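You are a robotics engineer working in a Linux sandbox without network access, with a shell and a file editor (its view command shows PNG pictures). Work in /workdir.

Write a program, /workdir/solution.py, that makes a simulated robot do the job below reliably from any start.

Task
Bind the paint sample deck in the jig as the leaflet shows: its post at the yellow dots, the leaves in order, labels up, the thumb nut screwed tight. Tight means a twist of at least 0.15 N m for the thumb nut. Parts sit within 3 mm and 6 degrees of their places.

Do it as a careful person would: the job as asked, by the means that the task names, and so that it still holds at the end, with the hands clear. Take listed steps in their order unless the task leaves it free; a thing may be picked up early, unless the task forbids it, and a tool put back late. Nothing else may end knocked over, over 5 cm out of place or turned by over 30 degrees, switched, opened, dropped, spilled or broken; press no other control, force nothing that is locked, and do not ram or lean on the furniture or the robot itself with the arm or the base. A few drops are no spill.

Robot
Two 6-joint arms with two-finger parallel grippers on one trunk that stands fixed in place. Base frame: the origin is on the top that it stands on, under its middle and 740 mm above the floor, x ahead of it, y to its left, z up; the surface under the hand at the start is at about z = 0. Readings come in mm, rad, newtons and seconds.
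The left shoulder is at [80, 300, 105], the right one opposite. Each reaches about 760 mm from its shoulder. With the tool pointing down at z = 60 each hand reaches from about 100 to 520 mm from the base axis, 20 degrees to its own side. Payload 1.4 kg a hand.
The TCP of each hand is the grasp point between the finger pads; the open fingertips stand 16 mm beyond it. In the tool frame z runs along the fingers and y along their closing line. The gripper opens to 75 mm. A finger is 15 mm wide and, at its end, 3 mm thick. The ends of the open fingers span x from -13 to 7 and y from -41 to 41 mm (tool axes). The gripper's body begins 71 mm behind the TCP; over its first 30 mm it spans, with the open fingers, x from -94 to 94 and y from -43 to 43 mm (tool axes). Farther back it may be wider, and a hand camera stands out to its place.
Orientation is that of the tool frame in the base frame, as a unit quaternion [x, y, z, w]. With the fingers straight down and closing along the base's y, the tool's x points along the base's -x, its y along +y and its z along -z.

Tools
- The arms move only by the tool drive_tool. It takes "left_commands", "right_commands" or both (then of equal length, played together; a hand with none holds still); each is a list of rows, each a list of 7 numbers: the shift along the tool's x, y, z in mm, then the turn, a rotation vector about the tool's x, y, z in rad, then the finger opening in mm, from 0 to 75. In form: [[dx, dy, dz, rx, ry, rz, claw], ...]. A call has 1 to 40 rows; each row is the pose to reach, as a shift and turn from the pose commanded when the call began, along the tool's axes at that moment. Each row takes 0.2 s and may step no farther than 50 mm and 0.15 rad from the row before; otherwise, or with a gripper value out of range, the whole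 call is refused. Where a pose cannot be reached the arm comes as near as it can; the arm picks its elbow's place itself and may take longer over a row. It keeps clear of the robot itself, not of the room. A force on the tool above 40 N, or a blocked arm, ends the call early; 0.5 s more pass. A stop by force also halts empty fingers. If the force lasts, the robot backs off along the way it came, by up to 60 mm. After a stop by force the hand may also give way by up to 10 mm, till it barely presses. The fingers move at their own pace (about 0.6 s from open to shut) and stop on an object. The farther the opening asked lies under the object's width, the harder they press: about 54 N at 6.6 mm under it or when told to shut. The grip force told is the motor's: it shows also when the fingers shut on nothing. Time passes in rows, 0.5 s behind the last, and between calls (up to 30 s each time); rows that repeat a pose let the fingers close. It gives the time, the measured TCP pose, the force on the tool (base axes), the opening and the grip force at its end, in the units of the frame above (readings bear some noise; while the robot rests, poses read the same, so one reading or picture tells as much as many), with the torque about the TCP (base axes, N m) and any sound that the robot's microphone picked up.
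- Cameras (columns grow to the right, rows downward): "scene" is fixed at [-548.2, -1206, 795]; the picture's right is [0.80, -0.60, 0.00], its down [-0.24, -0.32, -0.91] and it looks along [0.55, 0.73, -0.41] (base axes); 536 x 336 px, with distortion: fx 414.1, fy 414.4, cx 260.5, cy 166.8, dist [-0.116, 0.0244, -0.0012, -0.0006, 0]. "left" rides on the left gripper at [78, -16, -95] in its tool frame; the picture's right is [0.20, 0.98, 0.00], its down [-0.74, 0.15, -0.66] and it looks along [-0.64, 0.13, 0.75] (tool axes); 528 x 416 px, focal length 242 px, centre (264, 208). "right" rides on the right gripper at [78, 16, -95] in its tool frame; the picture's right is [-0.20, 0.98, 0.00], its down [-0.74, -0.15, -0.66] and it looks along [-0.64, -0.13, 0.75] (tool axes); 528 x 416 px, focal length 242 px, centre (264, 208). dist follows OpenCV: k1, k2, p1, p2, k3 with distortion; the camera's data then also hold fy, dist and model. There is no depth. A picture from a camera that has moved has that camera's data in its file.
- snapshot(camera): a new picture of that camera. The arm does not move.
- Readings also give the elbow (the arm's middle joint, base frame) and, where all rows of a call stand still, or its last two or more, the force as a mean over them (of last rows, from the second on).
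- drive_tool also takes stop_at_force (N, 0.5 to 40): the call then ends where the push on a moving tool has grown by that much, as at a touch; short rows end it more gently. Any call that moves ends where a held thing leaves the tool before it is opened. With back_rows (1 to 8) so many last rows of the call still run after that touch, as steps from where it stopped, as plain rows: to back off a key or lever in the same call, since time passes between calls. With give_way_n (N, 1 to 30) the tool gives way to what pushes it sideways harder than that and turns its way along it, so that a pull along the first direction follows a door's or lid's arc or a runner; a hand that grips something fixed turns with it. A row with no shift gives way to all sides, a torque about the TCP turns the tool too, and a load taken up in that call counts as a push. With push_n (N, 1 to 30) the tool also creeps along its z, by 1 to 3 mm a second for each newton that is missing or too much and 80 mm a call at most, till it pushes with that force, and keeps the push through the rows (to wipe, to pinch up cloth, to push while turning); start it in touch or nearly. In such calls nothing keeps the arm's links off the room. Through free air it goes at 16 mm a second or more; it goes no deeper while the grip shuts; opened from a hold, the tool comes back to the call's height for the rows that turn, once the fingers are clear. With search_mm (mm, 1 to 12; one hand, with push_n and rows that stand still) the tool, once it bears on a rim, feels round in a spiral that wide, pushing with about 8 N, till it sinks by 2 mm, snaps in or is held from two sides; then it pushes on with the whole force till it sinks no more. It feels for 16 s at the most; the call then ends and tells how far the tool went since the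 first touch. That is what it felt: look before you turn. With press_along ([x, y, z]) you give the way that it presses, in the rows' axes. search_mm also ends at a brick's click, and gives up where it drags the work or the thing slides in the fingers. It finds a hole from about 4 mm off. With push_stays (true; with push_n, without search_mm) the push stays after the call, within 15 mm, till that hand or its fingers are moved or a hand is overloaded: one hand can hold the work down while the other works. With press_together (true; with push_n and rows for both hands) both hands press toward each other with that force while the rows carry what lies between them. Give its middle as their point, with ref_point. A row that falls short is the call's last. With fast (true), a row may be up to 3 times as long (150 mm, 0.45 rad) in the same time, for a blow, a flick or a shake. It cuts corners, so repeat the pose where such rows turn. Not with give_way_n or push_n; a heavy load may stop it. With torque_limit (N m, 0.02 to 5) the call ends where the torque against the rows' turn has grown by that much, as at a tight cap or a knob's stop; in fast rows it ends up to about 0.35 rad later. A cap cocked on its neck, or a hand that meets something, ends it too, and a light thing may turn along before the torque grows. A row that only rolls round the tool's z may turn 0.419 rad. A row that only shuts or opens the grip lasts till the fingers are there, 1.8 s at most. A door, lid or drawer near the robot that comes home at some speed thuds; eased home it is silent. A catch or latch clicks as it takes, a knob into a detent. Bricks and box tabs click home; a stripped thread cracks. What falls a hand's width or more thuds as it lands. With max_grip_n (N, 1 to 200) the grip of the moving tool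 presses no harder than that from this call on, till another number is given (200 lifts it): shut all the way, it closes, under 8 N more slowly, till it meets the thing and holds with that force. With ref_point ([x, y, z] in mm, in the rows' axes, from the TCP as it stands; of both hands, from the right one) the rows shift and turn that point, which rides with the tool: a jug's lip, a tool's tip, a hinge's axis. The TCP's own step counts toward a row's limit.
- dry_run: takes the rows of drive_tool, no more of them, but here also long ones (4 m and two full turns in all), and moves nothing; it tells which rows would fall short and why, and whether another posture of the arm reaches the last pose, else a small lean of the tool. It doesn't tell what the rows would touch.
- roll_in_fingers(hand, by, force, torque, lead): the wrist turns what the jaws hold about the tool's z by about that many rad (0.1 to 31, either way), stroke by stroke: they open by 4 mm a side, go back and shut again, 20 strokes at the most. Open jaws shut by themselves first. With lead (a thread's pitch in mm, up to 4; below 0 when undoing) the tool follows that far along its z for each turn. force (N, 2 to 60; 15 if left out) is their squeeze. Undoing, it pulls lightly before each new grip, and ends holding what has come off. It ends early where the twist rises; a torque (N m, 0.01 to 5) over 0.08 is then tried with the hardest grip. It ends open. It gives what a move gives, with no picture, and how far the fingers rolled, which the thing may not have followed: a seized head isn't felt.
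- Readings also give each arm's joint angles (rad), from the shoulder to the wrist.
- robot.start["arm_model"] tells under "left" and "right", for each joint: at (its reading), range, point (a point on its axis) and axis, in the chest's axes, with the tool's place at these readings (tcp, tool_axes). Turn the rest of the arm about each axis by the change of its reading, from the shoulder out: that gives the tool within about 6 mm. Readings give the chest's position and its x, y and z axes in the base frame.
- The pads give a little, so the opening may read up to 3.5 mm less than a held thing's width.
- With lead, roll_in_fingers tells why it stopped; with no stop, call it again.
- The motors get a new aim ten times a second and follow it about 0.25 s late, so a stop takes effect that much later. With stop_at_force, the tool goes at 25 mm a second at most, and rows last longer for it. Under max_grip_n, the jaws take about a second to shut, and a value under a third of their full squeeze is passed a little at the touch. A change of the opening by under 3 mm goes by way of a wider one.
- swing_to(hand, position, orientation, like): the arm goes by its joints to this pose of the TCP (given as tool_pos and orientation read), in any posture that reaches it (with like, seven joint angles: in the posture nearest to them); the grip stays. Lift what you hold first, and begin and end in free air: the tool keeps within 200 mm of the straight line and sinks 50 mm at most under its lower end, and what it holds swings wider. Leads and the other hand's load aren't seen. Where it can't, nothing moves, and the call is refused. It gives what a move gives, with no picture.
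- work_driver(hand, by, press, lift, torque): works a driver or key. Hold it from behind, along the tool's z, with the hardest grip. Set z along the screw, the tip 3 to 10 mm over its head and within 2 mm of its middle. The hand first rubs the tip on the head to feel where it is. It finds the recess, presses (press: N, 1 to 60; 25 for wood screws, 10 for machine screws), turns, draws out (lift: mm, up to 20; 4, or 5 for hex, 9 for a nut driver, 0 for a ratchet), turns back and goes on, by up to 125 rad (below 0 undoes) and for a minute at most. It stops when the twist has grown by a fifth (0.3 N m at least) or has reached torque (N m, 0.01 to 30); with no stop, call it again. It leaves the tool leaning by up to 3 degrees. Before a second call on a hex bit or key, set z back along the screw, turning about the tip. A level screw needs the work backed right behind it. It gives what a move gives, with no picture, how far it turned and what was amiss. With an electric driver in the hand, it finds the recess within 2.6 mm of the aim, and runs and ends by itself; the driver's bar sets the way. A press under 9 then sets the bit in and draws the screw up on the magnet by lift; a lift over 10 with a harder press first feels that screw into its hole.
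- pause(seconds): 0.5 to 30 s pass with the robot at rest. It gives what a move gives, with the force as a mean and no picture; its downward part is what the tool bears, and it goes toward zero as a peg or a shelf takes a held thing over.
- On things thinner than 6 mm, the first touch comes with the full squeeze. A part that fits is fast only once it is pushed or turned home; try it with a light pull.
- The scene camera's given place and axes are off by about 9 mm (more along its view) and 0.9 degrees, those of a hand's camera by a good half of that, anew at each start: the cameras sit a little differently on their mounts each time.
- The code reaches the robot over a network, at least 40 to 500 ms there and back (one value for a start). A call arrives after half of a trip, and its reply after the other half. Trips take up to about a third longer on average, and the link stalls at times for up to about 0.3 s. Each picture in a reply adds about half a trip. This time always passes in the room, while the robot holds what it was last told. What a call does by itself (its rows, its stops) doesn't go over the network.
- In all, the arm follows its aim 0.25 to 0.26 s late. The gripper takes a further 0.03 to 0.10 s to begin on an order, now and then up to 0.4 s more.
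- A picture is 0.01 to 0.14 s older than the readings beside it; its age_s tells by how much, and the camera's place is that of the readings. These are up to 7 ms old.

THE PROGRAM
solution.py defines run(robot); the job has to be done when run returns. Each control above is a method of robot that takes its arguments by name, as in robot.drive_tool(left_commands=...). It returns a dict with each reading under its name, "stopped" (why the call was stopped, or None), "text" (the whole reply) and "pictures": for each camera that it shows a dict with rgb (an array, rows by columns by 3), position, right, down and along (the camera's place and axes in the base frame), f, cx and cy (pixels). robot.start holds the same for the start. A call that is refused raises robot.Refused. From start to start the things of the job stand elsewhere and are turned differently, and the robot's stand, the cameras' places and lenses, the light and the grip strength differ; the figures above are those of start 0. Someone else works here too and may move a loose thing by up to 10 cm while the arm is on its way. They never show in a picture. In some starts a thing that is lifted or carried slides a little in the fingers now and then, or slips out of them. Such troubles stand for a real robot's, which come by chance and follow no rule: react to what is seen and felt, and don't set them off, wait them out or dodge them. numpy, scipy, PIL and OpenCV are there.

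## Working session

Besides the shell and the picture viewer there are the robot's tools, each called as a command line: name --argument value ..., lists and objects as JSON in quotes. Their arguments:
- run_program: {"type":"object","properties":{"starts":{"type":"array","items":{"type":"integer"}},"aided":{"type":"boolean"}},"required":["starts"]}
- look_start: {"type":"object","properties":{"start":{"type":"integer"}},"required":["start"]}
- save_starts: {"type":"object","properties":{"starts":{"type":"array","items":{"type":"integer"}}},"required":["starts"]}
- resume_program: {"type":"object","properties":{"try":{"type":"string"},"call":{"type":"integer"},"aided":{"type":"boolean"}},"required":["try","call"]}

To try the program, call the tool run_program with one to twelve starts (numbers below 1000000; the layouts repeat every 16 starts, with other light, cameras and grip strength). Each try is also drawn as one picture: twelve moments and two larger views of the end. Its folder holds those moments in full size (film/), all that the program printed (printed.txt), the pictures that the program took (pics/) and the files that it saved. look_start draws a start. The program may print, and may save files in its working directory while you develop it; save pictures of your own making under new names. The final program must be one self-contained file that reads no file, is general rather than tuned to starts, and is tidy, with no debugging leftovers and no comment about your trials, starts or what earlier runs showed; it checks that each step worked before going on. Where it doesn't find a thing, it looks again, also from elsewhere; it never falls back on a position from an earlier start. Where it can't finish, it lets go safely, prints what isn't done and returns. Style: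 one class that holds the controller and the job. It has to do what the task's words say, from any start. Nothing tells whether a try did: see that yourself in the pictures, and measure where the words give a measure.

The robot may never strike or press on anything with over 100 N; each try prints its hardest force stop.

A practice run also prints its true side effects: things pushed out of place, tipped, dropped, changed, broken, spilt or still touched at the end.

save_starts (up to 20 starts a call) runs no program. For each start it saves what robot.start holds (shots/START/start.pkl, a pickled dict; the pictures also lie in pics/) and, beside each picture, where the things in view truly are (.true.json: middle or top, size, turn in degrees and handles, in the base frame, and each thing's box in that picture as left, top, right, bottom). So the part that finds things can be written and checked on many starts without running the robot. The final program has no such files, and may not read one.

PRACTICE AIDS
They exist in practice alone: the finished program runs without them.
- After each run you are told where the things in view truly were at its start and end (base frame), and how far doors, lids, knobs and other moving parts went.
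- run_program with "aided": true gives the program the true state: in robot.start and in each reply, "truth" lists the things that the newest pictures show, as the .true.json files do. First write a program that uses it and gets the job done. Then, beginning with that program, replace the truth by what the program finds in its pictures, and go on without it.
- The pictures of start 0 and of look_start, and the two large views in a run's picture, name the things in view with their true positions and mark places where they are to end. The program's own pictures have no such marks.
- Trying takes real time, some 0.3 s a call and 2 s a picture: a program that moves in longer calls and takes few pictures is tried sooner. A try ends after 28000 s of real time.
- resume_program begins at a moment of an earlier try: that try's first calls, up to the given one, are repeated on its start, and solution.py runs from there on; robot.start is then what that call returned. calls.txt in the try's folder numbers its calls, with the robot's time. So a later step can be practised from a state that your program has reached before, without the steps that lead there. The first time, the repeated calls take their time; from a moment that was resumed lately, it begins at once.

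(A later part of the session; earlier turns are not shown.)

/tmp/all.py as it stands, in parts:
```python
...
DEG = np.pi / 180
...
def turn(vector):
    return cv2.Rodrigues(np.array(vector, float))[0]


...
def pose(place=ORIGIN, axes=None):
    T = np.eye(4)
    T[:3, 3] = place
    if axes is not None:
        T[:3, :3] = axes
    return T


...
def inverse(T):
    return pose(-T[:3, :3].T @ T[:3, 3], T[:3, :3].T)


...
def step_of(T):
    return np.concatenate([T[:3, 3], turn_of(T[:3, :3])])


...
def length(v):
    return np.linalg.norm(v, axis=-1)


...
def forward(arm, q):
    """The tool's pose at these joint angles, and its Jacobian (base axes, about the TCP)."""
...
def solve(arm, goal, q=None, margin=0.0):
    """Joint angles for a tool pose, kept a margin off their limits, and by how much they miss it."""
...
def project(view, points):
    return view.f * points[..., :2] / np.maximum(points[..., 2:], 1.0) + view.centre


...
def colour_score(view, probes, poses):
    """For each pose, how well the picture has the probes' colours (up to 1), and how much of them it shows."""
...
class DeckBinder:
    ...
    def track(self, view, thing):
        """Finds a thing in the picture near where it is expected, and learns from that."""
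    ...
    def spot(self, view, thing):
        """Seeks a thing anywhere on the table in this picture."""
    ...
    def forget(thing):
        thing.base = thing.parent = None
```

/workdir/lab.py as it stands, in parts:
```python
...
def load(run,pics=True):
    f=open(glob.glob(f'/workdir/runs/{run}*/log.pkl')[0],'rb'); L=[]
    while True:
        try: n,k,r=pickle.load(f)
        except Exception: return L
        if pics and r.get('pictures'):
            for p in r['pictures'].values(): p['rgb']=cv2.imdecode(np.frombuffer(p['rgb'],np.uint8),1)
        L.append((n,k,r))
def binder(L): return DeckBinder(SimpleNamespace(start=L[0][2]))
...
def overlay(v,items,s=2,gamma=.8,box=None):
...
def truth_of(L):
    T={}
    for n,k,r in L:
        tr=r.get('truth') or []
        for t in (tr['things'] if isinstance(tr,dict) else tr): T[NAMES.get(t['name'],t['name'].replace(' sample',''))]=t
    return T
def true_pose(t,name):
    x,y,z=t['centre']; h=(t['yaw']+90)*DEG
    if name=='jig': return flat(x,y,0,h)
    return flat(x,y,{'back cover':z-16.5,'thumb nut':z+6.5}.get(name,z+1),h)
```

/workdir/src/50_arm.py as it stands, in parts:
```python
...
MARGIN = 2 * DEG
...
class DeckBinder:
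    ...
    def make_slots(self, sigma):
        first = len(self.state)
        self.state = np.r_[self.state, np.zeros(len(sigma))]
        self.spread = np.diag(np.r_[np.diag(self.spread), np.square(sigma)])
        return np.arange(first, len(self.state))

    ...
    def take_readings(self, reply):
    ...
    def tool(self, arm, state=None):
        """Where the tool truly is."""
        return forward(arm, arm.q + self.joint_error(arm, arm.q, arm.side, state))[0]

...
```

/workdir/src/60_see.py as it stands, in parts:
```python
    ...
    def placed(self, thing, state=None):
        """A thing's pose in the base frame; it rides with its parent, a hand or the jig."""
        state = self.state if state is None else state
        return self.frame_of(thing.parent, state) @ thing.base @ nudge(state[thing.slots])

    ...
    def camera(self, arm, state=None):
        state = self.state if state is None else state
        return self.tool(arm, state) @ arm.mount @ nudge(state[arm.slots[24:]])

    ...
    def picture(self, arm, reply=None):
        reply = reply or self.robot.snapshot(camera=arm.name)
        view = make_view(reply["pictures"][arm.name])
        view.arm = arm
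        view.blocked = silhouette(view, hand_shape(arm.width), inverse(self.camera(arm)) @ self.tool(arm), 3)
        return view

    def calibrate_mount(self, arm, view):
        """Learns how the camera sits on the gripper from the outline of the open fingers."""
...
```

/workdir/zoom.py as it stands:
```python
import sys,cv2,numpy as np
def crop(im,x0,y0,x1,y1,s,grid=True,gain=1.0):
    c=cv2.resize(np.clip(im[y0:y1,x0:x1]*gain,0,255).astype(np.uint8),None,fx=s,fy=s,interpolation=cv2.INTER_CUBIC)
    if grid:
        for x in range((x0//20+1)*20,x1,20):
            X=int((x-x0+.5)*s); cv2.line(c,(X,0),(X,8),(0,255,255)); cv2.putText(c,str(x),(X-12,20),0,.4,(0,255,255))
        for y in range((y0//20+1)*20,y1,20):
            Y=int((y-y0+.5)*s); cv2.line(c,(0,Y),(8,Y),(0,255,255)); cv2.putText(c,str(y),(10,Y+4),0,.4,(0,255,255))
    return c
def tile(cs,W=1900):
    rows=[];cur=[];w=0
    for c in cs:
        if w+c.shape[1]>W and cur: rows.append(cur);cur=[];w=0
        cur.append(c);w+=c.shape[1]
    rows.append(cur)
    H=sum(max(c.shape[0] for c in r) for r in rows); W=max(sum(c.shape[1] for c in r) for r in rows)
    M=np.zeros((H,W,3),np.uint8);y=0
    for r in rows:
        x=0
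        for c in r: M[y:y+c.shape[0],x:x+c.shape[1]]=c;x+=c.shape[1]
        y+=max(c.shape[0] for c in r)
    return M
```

```bash
cd /workdir && cat src/50_arm.py src/60_see.py src/62_track.py
```

```text
# ---------------------------------------------------------------- the controller and the job

OPEN = 75.0
MARGIN = 2 * DEG
FRICTION = np.array([0.21, 0.68, 0.54, 0.35, 0.39, 0.32]) * DEG
SCATTER = np.array([0.08, 0.15, 0.15, 0.15, 0.1, 0.1]) * DEG
PLAY_WIDTH = 0.15 * DEG
SHIFTED = np.array([2.0, 2.0, 2.0, DEG, DEG, 1.5 * DEG])
LYING = np.array([5.0, 5.0, 8.0, 7 * DEG, 7 * DEG, 8 * DEG])
LEVEL = np.array([1.0, 1.0, 0.05, 0.01, 0.01, 1.0])
FLOOR = np.array([0.15, 0.15, 0.25, 0.15 * DEG, 0.15 * DEG, 0.08 * DEG])

# What the filter holds of each arm, with its first uncertainty: joint offsets, sag, gear play,
# an error that changes from place to place, and the camera's place on its mount.
LOCAL = np.array([0.05, 0.07, 0.07, 0.1, 0.1, 0.1]) * DEG
ARM_SPREAD = np.r_[np.full(6, 3 * DEG), np.full(6, 0.5 * DEG), np.full(6, 0.1 * DEG),
                   LOCAL, 4.0, 4.0, 7.0, np.full(3, 0.35 * DEG)]


class DeckBinder:
    def __init__(self, robot):
        self.robot = robot
        self.state, self.spread = np.zeros(0), np.zeros((0, 0))
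        self.arms = [self.make_arm(name) for name in ("left", "right")]
        self.things = [self.make_thing(*entry) for entry in THINGS]
        self.jig, self.back, *self.leaves, self.washer, self.nut = self.things
        self.stack = []
        self.random = np.random.default_rng(0)
        self.take_readings(robot.start)
        for arm in self.arms:
            # The readings are off by degrees in direction, yet only by millimetres in place.
            block, J = np.ix_(arm.slots[:6], arm.slots[:6]), forward(arm, arm.q)[1][:3]
            self.spread[block] = np.linalg.inv(np.linalg.inv(self.spread[block]) + J.T @ J / 6.0 ** 2)

    def make_slots(self, sigma):
        first = len(self.state)
        self.state = np.r_[self.state, np.zeros(len(sigma))]
        self.spread = np.diag(np.r_[np.diag(self.spread), np.square(sigma)])
        return np.arange(first, len(self.state))

    def make_arm(self, name):
        start = self.robot.start
        model, picture = start["arm_model"][name], start["pictures"][name]
        chest = pose(start["chest position"], np.transpose(start["chest axes"]))
        real = length(np.array(model["axis"])) > 0.5
        low, high = np.array(model["range"])[real].T

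        def frame(place, axes):
            return pose(place, Rotation.from_matrix(np.transpose(axes)).as_matrix())

        camera = frame(picture["position"], [picture[axis] for axis in ("right", "down", "along")])
        rest = np.array(model["at"])[real]
        return SimpleNamespace(
            name=name, rest=rest, low=low, high=high, point=carry(chest, np.array(model["point"])[real]),
            axis=unit(np.array(model["axis"])[real]) @ chest[:3, :3].T, home=chest @ frame(model["tcp"], model["tool_axes"]),
            mount=inverse(self.read_pose(start, name)) @ camera, slots=self.make_slots(ARM_SPREAD),
            q=rest, lag=np.zeros(6), side=np.zeros(6), band=np.array([-FRICTION, FRICTION]), aim=OPEN, width=OPEN, held=None)

    def make_thing(self, name, shape, probes):
        return SimpleNamespace(name=name, shape=shape, probes=probes, round=shape is WASHER or shape is NUT,
                               base=None, parent=None, slots=self.make_slots(np.zeros(6)))

    # ------------------------------------------------------------ readings and motion

    @staticmethod
    def read_pose(reply, name):
        return pose(reply[name + "_tool_pos"], Rotation.from_quat(reply[name + "_orientation"]).as_matrix())

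    def take_readings(self, reply):
        for arm in self.arms:
            q = solve(arm, self.read_pose(reply, arm.name), arm.q, -5 * DEG)[0]
            moved = q - arm.q
            arm.q, arm.lag, arm.width = q, arm.lag - moved, reply[arm.name + "_width"]
            if np.abs(moved).max() > 0.04 * DEG:
                arm.side = np.clip(arm.side + moved / PLAY_WIDTH, -1, 1)
                keep, local = np.exp(-length(moved) / (25 * DEG)), arm.slots[18:24]
                self.state[local] *= keep
                self.spread[local] *= keep
                self.spread[:, local] *= keep
                self.spread[local, local] += (1 - keep ** 2) * LOCAL ** 2
        return reply

    def joint_error(self, arm, q, side, state=None):
        """How far the joints truly stand from their readings."""
        offset, sag, play, local = (self.state if state is None else state)[arm.slots[:24]].reshape(4, 6)
        return offset + sag * forward(arm, q)[1][2] / 300 + play * side + local

    def tool(self, arm, state=None):
        """Where the tool truly is."""
        return forward(arm, arm.q + self.joint_error(arm, arm.q, arm.side, state))[0]

    def posture(self, arm, goal, seed=None, margin=MARGIN):
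        """The joint readings that truly put the tool at a pose, and by how much they miss it."""
        q = solve(arm, goal, seed)[0]
        drift = inverse(forward(arm, q + self.joint_error(arm, q, arm.side))[0]) @ forward(arm, q)[0]
        return solve(arm, goal @ drift, q, margin)

    def reaches(self, arm, *goals, margin=MARGIN):
        return all(self.posture(arm, goal, margin=margin)[1] < 1.0 for goal in goals)

    def follow(self, arm, postures, width=None, touching=False, **options):
        """Moves through the postures, each joint's command leading by what its friction takes."""
        arm.aim = arm.aim if width is None else width
        start, q, lag, commands = arm.q, arm.q, arm.lag, []
        for goal in postures:
            moving = np.abs(goal - q) > 0.03 * DEG
            lag = np.where(moving, np.where(goal > q, arm.band[1], arm.band[0]), lag)
            q = np.where(moving, goal, q)
            commands.append(np.clip(q + lag, arm.low + 1e-3, arm.high - 1e-3))
        reply = self.send(arm, commands, **options)
        if not touching:
            if len(postures) <= 3 and not reply["stopped"]:
                for row, asked in enumerate((q < start, q > start)):
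                    arm.band[row] += 0.3 * asked * np.clip(arm.lag - arm.band[row], -FRICTION, FRICTION)
            arm.lag = np.clip(arm.lag, arm.band[0] - 1.5 * FRICTION, arm.band[1] + 1.5 * FRICTION)
        return reply

    def send(self, arm, commands, **options):
        """Sends commanded postures as rows, in as few calls as the limits on rows allow."""
        while True:
            back, rows, last = inverse(forward(arm, arm.q + arm.lag)[0]), [], np.zeros(6)
            for command in commands[:40]:
                step = step_of(back @ forward(arm, command)[0])
                if length(step[3:]) > 2.4:
                    break
                n = int(max(length(step[:3] - last[:3]) / 48, length(step[3:] - last[3:]) / 0.146)) + 1
                if len(rows) + n > 40:
                    break
                rows += [[*map(float, last + (step - last) * (i + 1) / n), float(arm.aim)] for i in range(n)]
                last, reached, commands = step, command, commands[1:]
            arm.lag = reached - arm.q
            reply = self.take_readings(self.robot.drive_tool(**{arm.name + "_commands": rows}, **options))
            if reply["stopped"]:
                arm.lag = np.zeros(6)
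            if reply["stopped"] or not commands:
                return reply

    def line(self, arm, start, goal, q, stride=25.0):
        """Postures along a straight line of the tool."""
        step = step_of(inverse(start) @ goal)
        n = int(max(length(step[:3]) / stride, length(step[3:]) / (0.004 * stride))) + 1
        postures = []
        for i in range(1, n + 1):
            q = self.posture(arm, start @ nudge(step * i / n), q, MARGIN / 3)[0]
            postures.append(q)
        return postures

    def slide(self, arm, goal, stride=25.0, **options):
        return self.follow(arm, self.line(arm, self.tool(arm), goal, arm.q, stride), **options)

    def travel(self, arm, goal, height=100.0, **options):
        """Goes up to a height, over to the goal by the joints, and down to it."""
        start = self.tool(arm)
        above_start, above_goal = (raised(T, max(0.0, height - T[2, 3])) for T in (start, goal))
        postures = [arm.q] + (self.line(arm, start, above_start, arm.q) if start[2, 3] < height - 3 else [])
        first, last = postures[-1], self.posture(arm, above_goal)[0]
        J = forward(arm, (first + last) / 2)[1]
        n = int(max(length(J[:3] @ (last - first)) / 38, length(J[3:] @ (last - first)) / 0.125, np.abs(last - first).max() / 0.14)) + 1
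        z_first, z_last = (forward(arm, q)[0][2, 3] for q in (first, last))
        for share in np.r_[np.arange(1, n) / n, 1 - 0.3 / n, 1.0]:
            q = first + share * (last - first)
            T = forward(arm, q)[0]
            postures.append(solve(arm, raised(T, z_first + share * (z_last - z_first) - T[2, 3]), q, MARGIN / 2)[0])
        if goal[2, 3] < height - 0.1:
            postures += self.line(arm, above_goal, goal, last, 15.0)
        return self.follow(arm, postures[1:], **options)

    def settle(self, arm, goal, point=ORIGIN, across=0.5, down=1.0, angle=0.6 * DEG, tries=5):
        """Brings a point of the tool onto its goal in small steps, moving only the joints that are worth it."""
        scale = 1 / np.array([across, across, down, angle, angle, angle])
        for attempt in range(tries + 1):
            T, J = self.tool(arm), forward(arm, arm.q)[1]
            miss = scale * np.r_[carry(goal, point) - carry(T, point), turn_of(goal[:3, :3] @ T[:3, :3].T)]
            if max(length(miss[:2]), abs(miss[2]), length(miss[3:])) < 1:
                return True
            J = scale[:, None] * np.vstack([J[:3] + np.cross(J[3:].T, T[:3, :3] @ point).T, J[3:]])
            plans = []
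            for used in itertools.product((0, 1), repeat=6):
                step = np.linalg.solve((J * used).T @ (J * used) + np.eye(6) / (3 * DEG) ** 2, (J * used).T @ miss)
                step = np.clip(arm.q + step, arm.low + MARGIN / 3, arm.high - MARGIN / 3) - arm.q
                doubt = SCATTER * used * np.where(step * arm.side < 0, 1.5, 1.0)
                plans.append((((J @ step - miss) ** 2).sum() + 0.25 * ((J * doubt) ** 2).sum(), step))
            step = min(plans, key=lambda plan: plan[0])[1]
            if attempt == tries or np.abs(step).max() < 0.03 * DEG:
                return False
            play = self.state[arm.slots[12:18]] * (np.sign(step) - arm.side) * (step != 0)
            self.follow(arm, [arm.q + step - play] * 2)

    # ------------------------------------------------------------ what is known of things

    def placed(self, thing, state=None):
        """A thing's pose in the base frame; it rides with its parent, a hand or the jig."""
        state = self.state if state is None else state
        return self.frame_of(thing.parent, state) @ thing.base @ nudge(state[thing.slots])

    def frame_of(self, parent, state=None):
        if parent is None:
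            return np.eye(4)
        return self.placed(parent, state) if parent is self.jig else self.tool(parent, state)

    def camera(self, arm, state=None):
        state = self.state if state is None else state
        return self.tool(arm, state) @ arm.mount @ nudge(state[arm.slots[24:]])

    def assume(self, thing, T, sigma, parent=None):
        """Forgets what was known of a thing and takes it to be at a pose, give or take sigma."""
        thing.base, thing.parent = inverse(self.frame_of(parent)) @ T, parent
        self.state[thing.slots] = self.spread[thing.slots] = self.spread[:, thing.slots] = 0
        self.loosen(thing, sigma)

    def loosen(self, thing, sigma):
        self.spread[thing.slots, thing.slots] += np.square(sigma)

    def linearise(self, predict, slots, state):
        T = predict(state)
        rates, back = np.zeros((6, len(state))), inverse(T)
        for i in slots:
            rates[:, i] = step_of(back @ predict(state + 1e-5 * (np.arange(len(state)) == i))) / 1e-5
        return T, rates

    def learn(self, predict, slots, fit, floor, limit=np.inf):
        """Kalman update with a fitted pose, unless its surprise exceeds the limit. Tells whether it was made."""
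        soften = np.linalg.inv(np.eye(6) + fit.curvature * np.square(floor))
        curvature, slope = soften @ fit.curvature, soften @ fit.slope
        state = self.state
        for _ in range(3):
            T, rates = self.linearise(predict, slots, state)
            miss = step_of(inverse(T) @ fit.pose) + rates @ (state - self.state)
            relief = np.linalg.inv(np.eye(6) + curvature @ rates @ self.spread @ rates.T)
            pull = relief @ (curvature @ miss - slope)
            state = self.state + self.spread @ rates.T @ pull
        if pull @ (miss - np.linalg.solve(curvature + 1e-3 * np.eye(6), slope)) > limit:
            return False
        link = self.spread @ rates.T
        self.state, self.spread = state, self.spread - link @ relief @ curvature @ link.T
        self.spread = (self.spread + self.spread.T) / 2
        return True

    # ------------------------------------------------------------ looking

    def picture(self, arm, reply=None):
        reply = reply or self.robot.snapshot(camera=arm.name)
        view = make_view(reply["pictures"][arm.name])
        view.arm = arm
        view.blocked = silhouette(view, hand_shape(arm.width), inverse(self.camera(arm)) @ self.tool(arm), 3)
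        return view

    def calibrate_mount(self, arm, view):
        """Learns how the camera sits on the gripper from the outline of the open fingers."""
        def predict(state):
            return inverse(self.camera(arm, state)) @ self.tool(arm, state)

        view, shape = SimpleNamespace(**{**vars(view), "blocked": 0 * view.blocked}), hand_shape(arm.width)
        T, rates = self.linearise(predict, arm.slots[24:], self.state)
        spread, best = rates @ self.spread @ rates.T, None
        for attempt in range(40):
            start = T @ nudge(self.random.multivariate_normal(np.zeros(6), spread) * min(attempt, 1.3))
            fit = fit_edges(view, shape, start, spread, 20, lambda T: finger_edges(view, shape, T))
            if fit and (best is None or fit.quality > best.quality):
                best = fit
            if best and best.quality > 0.8:
                break
        return bool(best) and best.quality > 0.6 and self.learn(predict, arm.slots[24:], best, FLOOR)

    def fit_thing(self, view, thing, start, spread, coarse):
        """Fits a thing's edges near a pose, if wanted its colours first. Gives the fit only where both agree."""
        to_camera = inverse(self.camera(view.arm))
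        others = [(other.shape, to_camera @ self.placed(other)) for other in self.things
                  if other is not thing and other.base is not None and (other.parent is not None or other is self.jig)]

        def select(T):
            return visible_edges(view, thing.shape, T, others)

        covered = view.blocked.copy()
        for other in self.things:
            if other is not thing and other.parent is view.arm:
                covered |= silhouette(view, other.shape, to_camera @ self.placed(other), 2)
        plain = view if (covered == view.blocked).all() else SimpleNamespace(**{**vars(view), "blocked": covered, "colours": {}})
        if coarse:
            start = colour_fit(plain, thing.probes, start, spread, self.random)
        fit = fit_edges(view, thing.shape, start, spread, 5, select)
        if fit is None:
            return None
        (score,), (shown,) = colour_score(plain, thing.probes, fit.pose[None])
        fit.colour, fit.shown = score / max(shown, 0.05), shown
        fit.merit = (fit.quality - 0.3) * fit.colour * np.sqrt(shown)
        return fit if fit.quality > 0.55 and fit.colour > 0.5 and shown > 0.2 else None

    def relative(self, view, thing):
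        """A thing's pose before the camera as a function of the filter's state, and the slots that this depends on."""
        slots = np.unique(np.r_[view.arm.slots, thing.slots, thing.parent.slots if thing.parent else []]).astype(int)
        return (lambda state: inverse(self.camera(view.arm, state)) @ self.placed(thing, state)), slots

    def track(self, view, thing):
        """Finds a thing in the picture near where it is expected, and learns from that."""
        predict, slots = self.relative(view, thing)
        if colour_score(view, thing.probes, predict(self.state)[None])[1][0] < 0.2:
            return None
        T, rates = self.linearise(predict, slots, self.state)
        spread, best = rates @ self.spread @ rates.T, None
        for slack, coarse in ((0.3, False), (1.0, True), (1.0, True), (2.0, True)):
            fit = self.fit_thing(view, thing, T, spread + np.diag(np.square(slack * SHIFTED)), coarse)
            if fit and (best is None or fit.quality > best.quality + 0.03):
                best = fit
            if best and best.quality > 0.78:
                break
        if best and not self.learn(predict, slots, best, FLOOR, 25):
            self.loosen(thing, 3 * (SHIFTED * LEVEL if thing is self.jig else SHIFTED))
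            self.learn(predict, slots, best, FLOOR)
        return best

    def spot(self, view, thing):
        """Seeks a thing anywhere on the table in this picture."""
        colour, _, points = thing.probes[0]
        v, u = np.nonzero(cv2.blur(likeness(view, colour), (3, 3)) > 0.5)
        camera, height = self.camera(view.arm), 0.0 if thing is self.jig else 16.0
        rays = np.c_[(np.c_[u, v] - view.centre) / view.f, np.ones(len(u))] @ camera[:3, :3].T
        depth = (height + points[0, 2] - camera[2, 3]) / np.minimum(rays[:, 2], -1e-3)
        near = depth < (400 if thing.round else 560)
        if near.sum() < 25:
            return None
        pick = self.random.choice(np.flatnonzero(near), 1500 if thing.round else 5000)
        poses = np.tile(np.eye(4), (len(pick), 1, 1))
        poses[:, :3, :3] = Rotation.from_rotvec(np.outer(self.random.uniform(-np.pi, np.pi, len(pick)), UP)).as_matrix()
        poses[:, :3, 3] = camera[:3, 3] + rays[pick] * depth[pick, None] - np.einsum(
            "nij,nj->ni", poses[:, :3, :3], points[self.random.integers(len(points), size=len(pick))])
        score = colour_score(view, thing.probes, inverse(camera) @ poses)[0]
        sigma = LYING * LEVEL if thing is self.jig else LYING * (1, 1, 1, 2, 2, 1) if thing is self.nut else LYING
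        spread, best = np.diag(np.square(sigma + SHIFTED * 2)), None
        for _ in range(3):
            i = score.argmax()
            if score[i] < 0.2:
                break
            for guess in (poses[i], poses[i] @ flat(0, 0, 0, np.pi))[:1 if thing.round else 2]:
                fit = self.fit_thing(view, thing, inverse(camera) @ guess, spread, True)
                if fit and fit.shown > (0.7 if thing.round else 0.5) and (best is None or fit.merit > best.merit):
                    best = fit
            score[length(poses[:, :3, 3] - poses[i, :3, 3]) < (15 if thing.round else 30)] = -1
        if best is None:
            return None
        T = camera @ best.pose
        self.assume(thing, flat(*T[:2, 3], height, heading_of(T)), sigma * (3, 3, 1, 1, 1, 1))
        return best if self.learn(*self.relative(view, thing), best, FLOOR, 25) else self.forget(thing)

    @staticmethod
    def forget(thing):
        thing.base = thing.parent = None
```

```bash
cd /workdir && cat lab.py build.py fake.py tails/log.py tails/collect.py t3.py; echo ------; cat t5.py
```

```text
import pickle,glob,json,sys,time
open('/tmp/all.py','w').write(''.join(open(_f).read() for _f in sorted(glob.glob('/workdir/src/*.py')))); exec(compile(open('/tmp/all.py').read(),'/tmp/all.py','exec'))
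from zoom import crop,tile
np.set_printoptions(precision=2,suppress=True,linewidth=200)
def load(run,pics=True):
    f=open(glob.glob(f'/workdir/runs/{run}*/log.pkl')[0],'rb'); L=[]
    while True:
        try: n,k,r=pickle.load(f)
        except Exception: return L
        if pics and r.get('pictures'):
            for p in r['pictures'].values(): p['rgb']=cv2.imdecode(np.frombuffer(p['rgb'],np.uint8),1)
        L.append((n,k,r))
def binder(L): return DeckBinder(SimpleNamespace(start=L[0][2]))
def show(rgb,s=1,gamma=.8): return cv2.resize((255*(np.asarray(rgb)[::-1,::-1,::-1]/255)**gamma).astype(np.uint8),None,fx=s,fy=s,interpolation=cv2.INTER_CUBIC)
def overlay(v,items,s=2,gamma=.8,box=None):
    im=cv2.resize((255*(v.rgb[...,::-1]/255)**gamma).astype(np.uint8),None,fx=s,fy=s,interpolation=cv2.INTER_CUBIC)
    for it in items:
        sh,T=it[:2]
        if len(it)>2 and it[2] is not None: i,good=it[2].index,it[2].good
        else: i=visible_edges(v,sh,T); good=np.ones(len(i))*2
        for u,g in zip(project(v,carry(T,sh.point[i])),good): cv2.circle(im,tuple(((u+.5)*s*16-8).astype(int)),12,[(0,0,255),(0,255,0),(255,255,0)][int(g)],-1,cv2.LINE_AA,4)
    im=im[::-1,::-1]
    if box is not None: im=im[max(0,int(box[1]*s)):int(box[3]*s),max(0,int(box[0]*s)):int(box[2]*s)]
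    return im.copy()
def first(f):
    r=pickle.load(open(f+'/log.pkl','rb'))[2]
    for p in r['pictures'].values(): p['rgb']=cv2.imdecode(np.frombuffer(p['rgb'],np.uint8),1)
    return r
NAMES={'binding jig':'jig','black washer':'washer'}
def truth_of(L):
    T={}
    for n,k,r in L:
        tr=r.get('truth') or []
        for t in (tr['things'] if isinstance(tr,dict) else tr): T[NAMES.get(t['name'],t['name'].replace(' sample',''))]=t
    return T
def true_pose(t,name):
    x,y,z=t['centre']; h=(t['yaw']+90)*DEG
    if name=='jig': return flat(x,y,0,h)
    return flat(x,y,{'back cover':z-16.5,'thumb nut':z+6.5}.get(name,z+1),h)
import sys,glob
"""build.py [tail files]: concatenates src/*.py (and dev tails) to solution.py"""
s=''.join(open(f).read() for f in sorted(glob.glob('/workdir/src/*.py')))
for f in sys.argv[1:]: s+='\n'+open(f).read()
open('/workdir/solution.py','w').write(s); compile(s,'s','exec'); print(len(s.splitlines()),'lines')
"""kinematic stand-in to catch plain programming errors"""
import pickle,json,glob,numpy as np,os,sys
sys.path.insert(0,'/workdir'); import solution as S
class Fake:
    class Refused(Exception): pass
    def __init__(s,k):
        s.start=pickle.load(open(f'/workdir/shots/{k}/start.pkl','rb')); s.start['truth']=sum((json.load(open(f))['things'] for f in glob.glob(f'/workdir/shots/{k}/pics/*.true.json')),[])+[dict(name='washer',centre=[247,-178,20])]
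        s.T={h:S.DeckBinder.read_pose(s.start,h) for h in('left','right')}; s.t=0; s.minz=1e9
    def snapshot(s,camera): return dict(pictures={camera:s.start['pictures'][camera]},stopped=None)
    def drive_tool(s,**k):
        r=dict(s.start,pictures={})
        for h in s.T:
            rows=k.get(h+'_commands')
            if rows:
                a=np.array(rows); d=np.diff(np.r_[np.zeros((1,7)),a],axis=0); assert len(a)<=40 and S.length(d[:,:3]).max()<=50 and S.length(d[:,3:6]).max()<=.15
                s.minz=min(s.minz,min((s.T[h]@S.nudge(x[:6]))[2,3] for x in a)); s.T[h]=s.T[h]@S.nudge(a[-1,:6]); s.t+=.5+.2*len(a)
            r[h+'_tool_pos']=s.T[h][:3,3]; r[h+'_orientation']=S.Rotation.from_matrix(s.T[h][:3,:3]).as_quat()
        r['time_s']=s.t; return r
os.chdir('/tmp'); f=Fake(int(sys.argv[1])); S.run(f); print('minz',f.minz)
import pickle as _pk, traceback as _tb, time as _time
np.set_printoptions(precision=2,suppress=True,linewidth=200)
class Logger:
    def __init__(s,r):
        s.r=r; s.start=r.start; s.Refused=r.Refused; s.f=open('log.pkl','wb'); s.n=0; s.t=r.start.get('time_s',0); s.truth={}; s.put('start',{},r.start)
    def put(s,name,kw,rep):
        d=dict(rep)
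        if d.get('pictures'): d['pictures']={c:{**p,'rgb':cv2.imencode('.png',np.ascontiguousarray(p['rgb']),[cv2.IMWRITE_PNG_COMPRESSION,1])[1].tobytes()} for c,p in d['pictures'].items()}
        s.t=d.get('time_s',s.t); s.last=rep
        tr=d.get('truth') or []
        for t in (tr['things'] if isinstance(tr,dict) else tr): s.truth[t['name']]=t
        _pk.dump((name,kw,d),s.f); s.f.flush()
    def __getattr__(s,name):
        def call(**kw):
            try: rep=getattr(s.r,name)(**kw)
            except s.Refused as e:
                s.put(name,kw,{'refused':str(e)}); print('REFUSED',name,str(e)[:200]); raise
            s.n+=1; s.put(name,kw,rep)
            if rep.get('stopped'): print('  #%d STOP'%s.n,name,str(rep['stopped'])[:160])
            return rep
        return call
def lean(b,arm,x,y,z,h,extra=3):
    for p in range(0,61,5):
        if b.reaches(arm,pointing_down(x,y,z,h,(p-extra)*DEG)): return pointing_down(x,y,z,h,p*DEG)
def run(robot):
    R=Logger(robot); b=DeckBinder(R); L,Rt=b.arms; rng=np.random.default_rng(1)
    def look(arm,x,y,z,h):
        T=lean(b,arm,x,y,z,h*DEG)
        if T is None: print('no',arm.name,x,y,z,h); return
        b.travel(arm,T,110.); e=step_of(inverse(T)@b.tool(arm))
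        if length(e[:3])>8: print('err',arm.name,x,y,z,h,e)
        R.snapshot(camera=arm.name)
    def close(arm,n,z,turn_=None):
        t=R.truth.get(n)
        if not t: print('unseen',n); return
        x,y=t['centre'][:2]; a=np.arctan2(y-arm.point[0,1],x-arm.point[0,0]); r=np.hypot(y-arm.point[0,1],x-arm.point[0,0])
        if r<170: x,y=x+(170-r)*np.cos(a),y+(170-r)*np.sin(a)
        if r>480: x,y=x+(480-r)*np.cos(a),y+(480-r)*np.sin(a)
        look(arm,x,y,z,a/DEG if turn_ is None else t['yaw']%360-270)
    for v in ((270,250,165,-15),(250,400,160,20),(200,300,150,85),(170,150,150,-80),(260,90,160,-20)): look(L,*v)
    for n in ('binding jig',): close(L,n,115); close(L,n,110,1)
    for n in ('green sample leaf','purple sample leaf','teal sample leaf'): close(L,n,80,1)
    b.travel(L,pointing_down(250,300,130))
    for v in ((330,-190,170,10),(460,-200,150,10),(230,-290,150,-85),(190,-220,150,10),(180,-190,150,100),(250,-60,160,30)): look(Rt,*v)
    for n in ('front cover','blue sample leaf','yellow sample leaf'): close(Rt,n,80,1)
    for n in ('back cover',): close(Rt,n,110); close(Rt,n,80)
    for n in ('thumb nut',[k for k in R.truth if 'washer' in k][0]): close(Rt,n,90); close(Rt,n,55)
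    b.travel(Rt,pointing_down(300,-250,130))
    for arm,pt in ((L,5),(Rt,15)):
        out=[]
        for i in range(6):
            G=pointing_down(342+rng.normal()*5,50+rng.normal()*5,100,0,pt*DEG); P=carry(inverse(G),G[:3,3]+[45,0,-10])
            b.slide(arm,raised(pose((-20,0,0))@G,8)) if i else b.travel(arm,G,110.)
            b.slide(arm,G,8.); n=R.n; e0=carry(b.tool(arm),P)-carry(G,P); ok=b.settle(arm,G,P); n=R.n-n; e1=carry(b.tool(arm),P)-carry(G,P)
            b.slide(arm,raised(G,-4),2.); e2=carry(b.tool(arm),P)-carry(raised(G,-4),P)
            out.append([length(e0[:2]),n,length(e1[:2]),length(e2[:2]),e2[2]])
        print(arm.name,np.array(out).T.round(1).tolist(),(arm.band/DEG).round(2).tolist())
        b.travel(arm,pointing_down(250,arm.point[0,1],130))
    print('time',R.t)
from lab import *
ims=[]; tt=0
for f in sorted(glob.glob('runs/008*'))[int(sys.argv[1]):int(sys.argv[2])]:
    L=load(f[5:]); b=binder(L); TR=truth_of(L); log={t.name:'' for t in b.things}; Q=[]
    for a in b.arms: b.calibrate_mount(a,b.picture(a,L[0][2]))
    for n,k,r in L[1:]:
        if n!='snapshot': b.take_readings(r); continue
        arm=b.arms[k['camera']=='right']; v=b.picture(arm,r)
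        for th in b.things:
            W=true_pose(TR[th.name],th.name); shown=colour_score(v,th.probes,(inverse(b.camera(arm))@W)[None])[1][0]; far=length(W[:3,3]-b.camera(arm)[:3,3])>450
            t=time.time(); new=th.base is None; fit=b.spot(v,th) if new else b.track(v,th); tt+=time.time()-t
            if fit:
                e=step_of(inverse(W)@b.placed(th)); bad=length(e[:3])>14 or (abs(e[5])>.1 and not th.round); c='X' if bad else 'S' if new else 't'
                if bad or fit.quality<.0:
                    print(f[9:],len(log[th.name]),th.name,'BAD',b.placed(th)[:3,3],'%.2f %.2f %.2f'%(fit.quality,fit.colour,fit.shown)); u=(527,415)-project(v,fit.pose[:3,3]); ims.append(overlay(v,[(th.shape,fit.pose,fit)],2,.8,(*(u-60),*(u+60)))); b.forget(th)
            else:
                c='.' if shown<.6 or far else 'm' if new else 'M'
                if c=='M' and len(ims)<20: T=inverse(b.camera(arm))@b.placed(th); u=(527,415)-project(v,T[:3,3]); ims.append(overlay(v,[(th.shape,T)],2,.8,(*(u-60),*(u+60))))
            log[th.name]+=c
    for th in b.things:
        e=step_of(inverse(true_pose(TR[th.name],th.name))@b.placed(th)) if th.base is not None else np.zeros(6)
        if 'leaf' not in th.name or set(log[th.name])&set('mMX'): print(f[9:],'%-12s'%th.name,log[th.name],e[:3].round(1),(e[3:]/DEG).round(1),TR[th.name].get('tilt') or '')
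print('time',tt)
if ims: cv2.imwrite('v/a.png',tile(ims,1700))
------
from lab import *
from scipy.optimize import least_squares
import copy
OUT=pickle.load(open('obs.pkl','rb'))
res={}
for s,(arms,cams,W,obs) in OUT.items():
  for ai,arm in enumerate(arms):
    ob=[o for o in obs if o[0]==ai]; names=sorted({o[4] for o in ob}); looks=sorted({o[1] for o in ob})
    # linear model round a first joint-offset fit
    def cols(o,q0):
        T,J=forward(arm,o[2]+q0); P=inverse(cams[ai])@inverse(T)@W[o[4]]; Ro=W[o[4]][:3,:3]; d=W[o[4]][:3,3]-T[:3,3]
        def eff(tw): return -np.vstack([Ro.T@(tw[:3]+np.cross(tw[3:].T,d).T),Ro.T@tw[3:]])
        Z=np.zeros((3,3)); R=T[:3,:3]; q=o[2]
        pts=[];Rr=np.eye(3);sh=np.zeros(3)
        for j in range(6): pts.append(Rr@arm.point[j]+sh); Rr=Rr@turn(arm.axis[j]*(q[j]-arm.rest[j])); sh=pts[j]-Rr@arm.point[j]
        links=np.array([unit(pts[j+1]-pts[j]) for j in (1,2,3)]).T
        A=dict(off=eff(J),sag=eff(J*J[2]/300),play=eff(J*o[3]),toolrot=eff(np.r_[Z,R]),toolpos=eff(np.r_[R,Z]),scale=eff(J*(q-arm.rest)),link=eff(np.r_[links,Z]),
          baserot=eff(np.r_[np.cross(np.eye(3),T[:3,3]-arm.point[0]).T,np.eye(3)]),basepos=eff(np.r_[np.eye(3),Z]),sin=eff(np.c_[J*np.sin(q),J*np.cos(q)]))
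        H=o[6]; H=np.linalg.inv(np.eye(6)+H*FLOOR**2)@H; w,V=np.linalg.eigh((H+H.T)/2)
        return A,step_of(inverse(P)@o[5]),(V*np.sqrt(w.clip(0))).T
    SIG=dict(off=3*DEG,sag=.5*DEG,play=.1*DEG,toolrot=.4*DEG,toolpos=1.,scale=.005,link=1.,baserot=.3*DEG,basepos=15.,sin=.3*DEG)
    def solve_(use,q0,sig=SIG,local=LOCAL):
        rows=[];rhs=[]
        for o in ob:
            A,e,Wt=cols(o,q0); th=np.zeros((6,6*len(names))); k=names.index(o[4]); th[:,6*k:6*k+6]=np.diag([.5,.5,.7,.002,.002,.006]); lo=np.zeros((6,6*len(looks))); k=looks.index(o[1]); lo[:,6*k:6*k+6]=A['off']*local
            rows.append(Wt@np.hstack([A[u]*sig[u] for u in use]+[th,lo])); rhs.append(Wt@(e+A['off']@q0))
        M=np.vstack(rows); y=np.concatenate(rhs); N=M.T@M+np.eye(M.shape[1]); x=np.linalg.solve(N,M.T@y); c=y@y-x@(M.T@y)
        return x,c,c+np.linalg.slogdet(N)[1],len(y)
    q0=np.zeros(6)
    for _ in range(3): q0=solve_(['off','sag','play','basepos'],q0)[0][:6]*SIG['off']
    base=['off','sag','play','basepos']; x,c,ev,n=solve_(base,q0); res.setdefault('n,chi',[]).append((n,int(c)))
    for name,use,sg,lc in [(u,base+[u],SIG,1) for u in list(SIG)[3:] if u!='basepos']+[('toolrot3',base+['toolrot'],dict(SIG,toolrot=3*DEG),1),('toolrot3,off1',base+['toolrot'],dict(SIG,toolrot=3*DEG,off=.7*DEG),1),('sag.2',base,dict(SIG,sag=.2*DEG),1),('off1.5',base,dict(SIG,off=1.5*DEG),1),('nosag',['off','play','basepos'],SIG,1),('noplay',['off','sag','basepos'],SIG,1),('local2',base,SIG,2),('local.5',base,SIG,.5)]:
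        res.setdefault(name,[]).append(int(solve_(use,q0,sg,LOCAL*lc)[2]-ev))
    J=forward(arm,arm.rest)[1]; print(s[5:],ai,(x[:6]*3).round(1),(x[7:11]*.5).round(1),(x[12:18]*.1),(x[18:21]*15).round(0),(J[:3]@(x[:6]*3*DEG)).round(0))
for k,v in res.items(): print('%-14s'%k,v,sum(v) if k[0:2]!='n,' else '')
```

```bash
cd /workdir && cat t4.py; ls runs; ls start0/pics; ls shots/0 shots/0/pics
```

```text
from lab import *
OUT={}
for f in sorted(glob.glob('runs/008*')):
    L=load(f[5:]); b=binder(L); TR=truth_of(L); obs=[]
    for a in b.arms: b.calibrate_mount(a,b.picture(a,L[0][2]))
    for th in b.things:
        t=TR[th.name]; b.assume(th,true_pose(t,th.name),[.5,.5,.5,.003,.003,.01] if not t.get('tilt') else [3,3,3,.3,.3,.03])
    cams=[inverse(b.tool(a))@b.camera(a) for a in b.arms]; i=0
    for n,k,r in L[1:]:
        if n!='snapshot': b.take_readings(r); continue
        arm=b.arms[k['camera']=='right']; v=b.picture(arm,r); i+=1
        for th in b.things[:10]:
            if TR[th.name].get('tilt'): continue
            fit=b.track(v,th)
            if fit and fit.quality>.72 and fit.shown>.6 and fit.pose[2,3]<330: obs.append((int(arm.name=='right'),i,arm.q.copy(),arm.side.copy(),th.name,fit.pose,fit.curvature))
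    OUT[f[9:]]=(b.arms,cams,{n:true_pose(TR[n],n) for n in TR if 'yaw' in TR[n]},obs)
pickle.dump(OUT,open('obs.pkl','wb'))
002_start1
003_start12
004_start12
005_start12
005_start13
006_start13
007_start12
007_start13
008_start103
008_start105
008_start107
008_start110
008_start111
008_start96
008_start98
008_start99
009_start99
000_left.json
000_left.png
000_right.json
000_right.png
000_scene.json
000_scene.png
shots/0:
pics
start.pkl

shots/0/pics:
000_left.json
000_left.png
000_left.true.json
000_right.json
000_right.png
000_right.true.json
000_scene.json
000_scene.png
000_scene.true.json
```

View /workdir/start0/pics/000_scene.png

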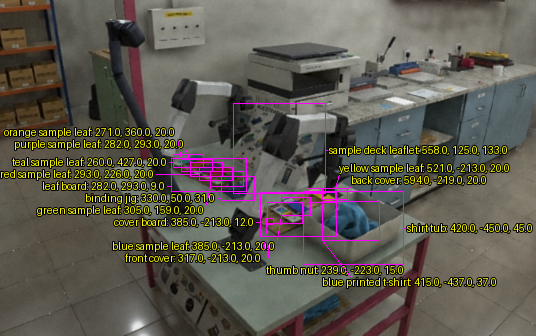

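```bash
cd /workdir && python3 - <<'E'
import re
s=open('src/50_arm.py').read()
s=s.replace('''# What the filter holds of each arm, with its first uncertainty: joint offsets, sag, gear play,
# an error that changes from place to place, and the camera's place on its mount.
LOCAL = np.array([0.05, 0.07, 0.07, 0.1, 0.1, 0.1]) * DEG
ARM_SPREAD = np.r_[np.full(6, 3 * DEG), np.full(6, 0.5 * DEG), np.full(6, 0.1 * DEG),
                   LOCAL, 4.0, 4.0, 7.0, np.full(3, 0.35 * DEG)]
''','''# What the filter holds of each arm, with its first guess and uncertainty: joint offsets, sag, gear play,
# an error that changes from place to place, the arm's place on the trunk and the camera's on its mount.
LOCAL = np.array([0.06, 0.09, 0.09, 0.12, 0.12, 0.12]) * DEG
ARM_GUESS = np.r_[np.zeros(6), np.array([0, -0.3, -0.1, -0.2, -0.7, 0, -0.12, -0.02, -0.02, -0.02, -0.02, 0]) * DEG, np.zeros(18)]
ARM_SPREAD = np.r_[np.array([0.7, 0.7, 0.7, 3, 3, 3]) * DEG, np.full(6, 0.5 * DEG), np.full(6, 0.07 * DEG), LOCAL,
                   4.0, 4.0, 4.0, np.full(3, 0.3 * DEG), 4.0, 4.0, 7.0, np.full(3, 0.45 * DEG)]
''')
s=s.replace('''        for arm in self.arms:
            # The readings are off by degrees in direction, yet only by millimetres in place.
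            block, J = np.ix_(arm.slots[:6], arm.slots[:6]), forward(arm, arm.q)[1][:3]
            self.spread[block] = np.linalg.inv(np.linalg.inv(self.spread[block]) + J.T @ J / 6.0 ** 2)
''','''        for arm in self.arms:
            arm.lever = forward(arm, arm.rest)[1][:3]
''')
s=s.replace('''    def make_slots(self, sigma):
        first = len(self.state)
        self.state = np.r_[self.state, np.zeros(len(sigma))]
''','''    def make_slots(self, guess, sigma):
        first = len(self.state)
        self.state = np.r_[self.state, guess]
''')
s=s.replace('self.make_slots(ARM_SPREAD)','self.make_slots(ARM_GUESS, ARM_SPREAD)').replace('self.make_slots(np.zeros(6))','self.make_slots(np.zeros(6), np.zeros(6))')
a=s.index('    def joint_error'); b=s.index('    def reaches')
s=s[:a]+'''    def tool(self, arm, state=None, q=None):
        """Where the tool truly is at these joint readings. The joints' offsets cost little in place at the rest pose."""
        q = arm.q if q is None else q
        offset, sag, play, local, stand = (self.state if state is None else state)[arm.slots[:30]].reshape(5, 6)
        error = offset + sag * forward(arm, q)[1][2] / 300 + play * arm.side + local
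        axes = turn(stand[3:])
        shift = stand[:3] - arm.lever @ offset + arm.home[:3, 3] - axes @ arm.home[:3, 3]
        return pose(shift, axes) @ forward(arm, q + error)[0]

    def posture(self, arm, goal, seed=None, margin=MARGIN):
        """The joint readings that truly put the tool at a pose, and by how much they miss it."""
        q = solve(arm, goal, seed)[0] if seed is None else seed
        for _ in range(2):
            q, miss = solve(arm, goal @ inverse(self.tool(arm, q=q)) @ forward(arm, q)[0], q, margin)
        return q, miss

'''+s[b:]
open('src/50_arm.py','w').write(s)
s=open('src/60_see.py').read().replace('arm.slots[24:]','arm.slots[30:]'); open('src/60_see.py','w').write(s)
E
cat > t3.py <<'E'
from lab import *
ims=[]; tt=0
for f in sorted(glob.glob('runs/008*'))[int(sys.argv[1]):int(sys.argv[2])]:
    L=load(f[5:]); b=binder(L); TR=truth_of(L); log={t.name:'' for t in b.things}; Q=[]
    for a in b.arms: b.calibrate_mount(a,b.picture(a,L[0][2]))
    for n,k,r in L[1:]:
        if n!='snapshot': b.take_readings(r); continue
        arm=b.arms[k['camera']=='right']; v=b.picture(arm,r)
        for th in b.things:
            W=true_pose(TR[th.name],th.name); shown=colour_score(v,th.probes,(inverse(b.camera(arm))@W)[None])[1][0]; far=length(W[:3,3]-b.camera(arm)[:3,3])>450
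            t=time.time(); new=th.base is None; fit=b.spot(v,th) if new else b.track(v,th); tt+=time.time()-t
            if fit:
                e=step_of(inverse(W)@b.placed(th)); bad=length(e[:3])>25 or (abs(e[5])>.15 and not th.round); c='X' if bad else 'S' if new else 't'
                if bad:
                    print(f[9:],len(log[th.name]),th.name,'BAD',b.placed(th)[:3,3].round(),'%.2f %.2f %.2f'%(fit.quality,fit.colour,fit.shown)); u=(527,415)-project(v,fit.pose[:3,3]); ims.append(overlay(v,[(th.shape,fit.pose,fit)],2,.8,(*(u-60),*(u+60)))); b.forget(th)
            else:
                c='.' if shown<.6 or far else 'm' if new else 'M'
                if c=='M' and len(ims)<20: T=inverse(b.camera(arm))@b.placed(th); u=(527,415)-project(v,T[:3,3]); ims.append(overlay(v,[(th.shape,T)],2,.8,(*(u-60),*(u+60))))
            log[th.name]+=c
    E=[]
    for th in b.things:
        e=step_of(inverse(true_pose(TR[th.name],th.name))@b.placed(th)) if th.base is not None else np.full(6,np.nan)
        E.append(b.placed(th)[:3,3]-true_pose(TR[th.name],th.name)[:3,3] if th.base is not None else np.full(3,np.nan))
        if set(log[th.name])&set('mMX'): print(f[9:],'%-12s'%th.name,log[th.name],TR[th.name].get('tilt') or '')
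    print(f[9:],'mean',np.nanmean(E,0).round(1),'sd',np.nanstd(E,0).round(1))
print('time',tt)
if ims: cv2.imwrite('v/a%s.png'%sys.argv[1],tile(ims,1700))
E
(OMP_NUM_THREADS=1 python3 t3.py 0 4 > /tmp/o1 2>&1 &  sleep 2; OMP_NUM_THREADS=1 python3 t3.py 4 8 > /tmp/o2 2>&1; wait); cat /tmp/o1 /tmp/o2
```

```text
start103 0 thumb nut BAD [ 476. -155.   10.] 0.93 0.58 1.00
start103 1 washer BAD [539. 238.  13.] 0.65 0.95 1.00
start103 3 washer BAD [540. 333.  15.] 0.59 0.90 1.00
start103 jig          S.tttMt..t..ttt...ttt.t. 
start103 back cover   ............St....MMMtMM 
start103 washer       .X.XS.......tt.tt.tttttt 
start103 thumb nut    X..........Stt.tt...tttt 
start103 mean [-0.1 -0.  -0.6] sd [1.  4.4 1.1]
start105 1 back cover BAD [515. 644.  11.] 0.74 0.72 0.52
start105 3 back cover BAD [737. 550.  17.] 0.65 0.68 0.68
start105 3 blue leaf BAD [ 405. -240.    9.] 0.69 0.95 0.50
start105 back cover   .X.X.....St.tttttttt..t. 
start105 blue leaf    ...X.....S.ttttttttttttt 
start105 thumb nut    ...........mm..m.m..Sttt 37
start105 mean [ 2.7 -1.1 -0.4] sd [0.4 1.7 0.7]
start107 1 washer BAD [631. 209.  13.] 0.69 0.95 1.00
start107 3 washer BAD [ 423. -221.   14.] 0.55 0.56 1.00
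start107 3 thumb nut BAD [ 306. -240.    8.] 0.63 0.59 1.00
start107 jig          S.ttMtt..t..ttt.....t.t. 
start107 back cover   .........mS.t.ttttttM... 12
start107 washer       .X.Xm.......Stttt...tttt 
start107 thumb nut    ...X.......St..tMM..tttt 
start107 mean [-1.6  0.4 -0.2] sd [3.4 1.4 0.7]
start110 back cover   ...........Stt.Mt.tttttt 10
start110 thumb nut    ...........SMtttt.tttttt 
start110 mean [ 1.4 -1.7 -0.4] sd [1.3 0.9 0.7]
time 51.13416886329651
start111 1 back cover BAD [423. 606.  17.] 0.67 0.53 0.51
start111 1 washer BAD [548. 256.   8.] 0.77 0.92 1.00
start111 14 back cover BAD [717.  33.  21.] 0.67 0.55 0.64
start111 back cover   .X...........mX...St..t. 10
start111 washer       .Xm.S.......tM.tt.tttttt 
start111 thumb nut    ...........mS..tt...tt.. 38
start111 mean [-1.8 -0.7 -1. ] sd [1.5 1.3 0.8]
start96 1 washer BAD [596. 220.  17.] 0.61 0.72 1.00
start96 washer       .X.St.......ttttt...tttt 
start96 thumb nut    ....m......Sttttt...tttt 
start96 mean [-0.2 -0.6 -1. ] sd [0.6 1.  0.8]
start98 1 back cover BAD [458. 597.  16.] 0.62 0.50 0.59
start98 2 back cover BAD [ 768. -132.   15.] 0.66 0.59 0.88
start98 3 back cover BAD [750. -66.  22.] 0.82 0.71 0.63
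start98 back cover   .XXX.......Stt.tt.tttttt 
start98 washer       ....m.......mSttt.ttt.tt 
start98 mean [-1.5 -1.2 -0.8] sd [1.6 0.9 0.8]
start99 3 blue leaf BAD [ 399. -234.    9.] 0.73 0.93 0.87
start99 blue leaf    ...X.....S.ttttttt..tttt 
start99 thumb nut    ...........Stt.tM...tttt 
start99 mean [ 0.3 -2.  -0.6] sd [0.7 0.7 0.5]
time 50.64383363723755
```

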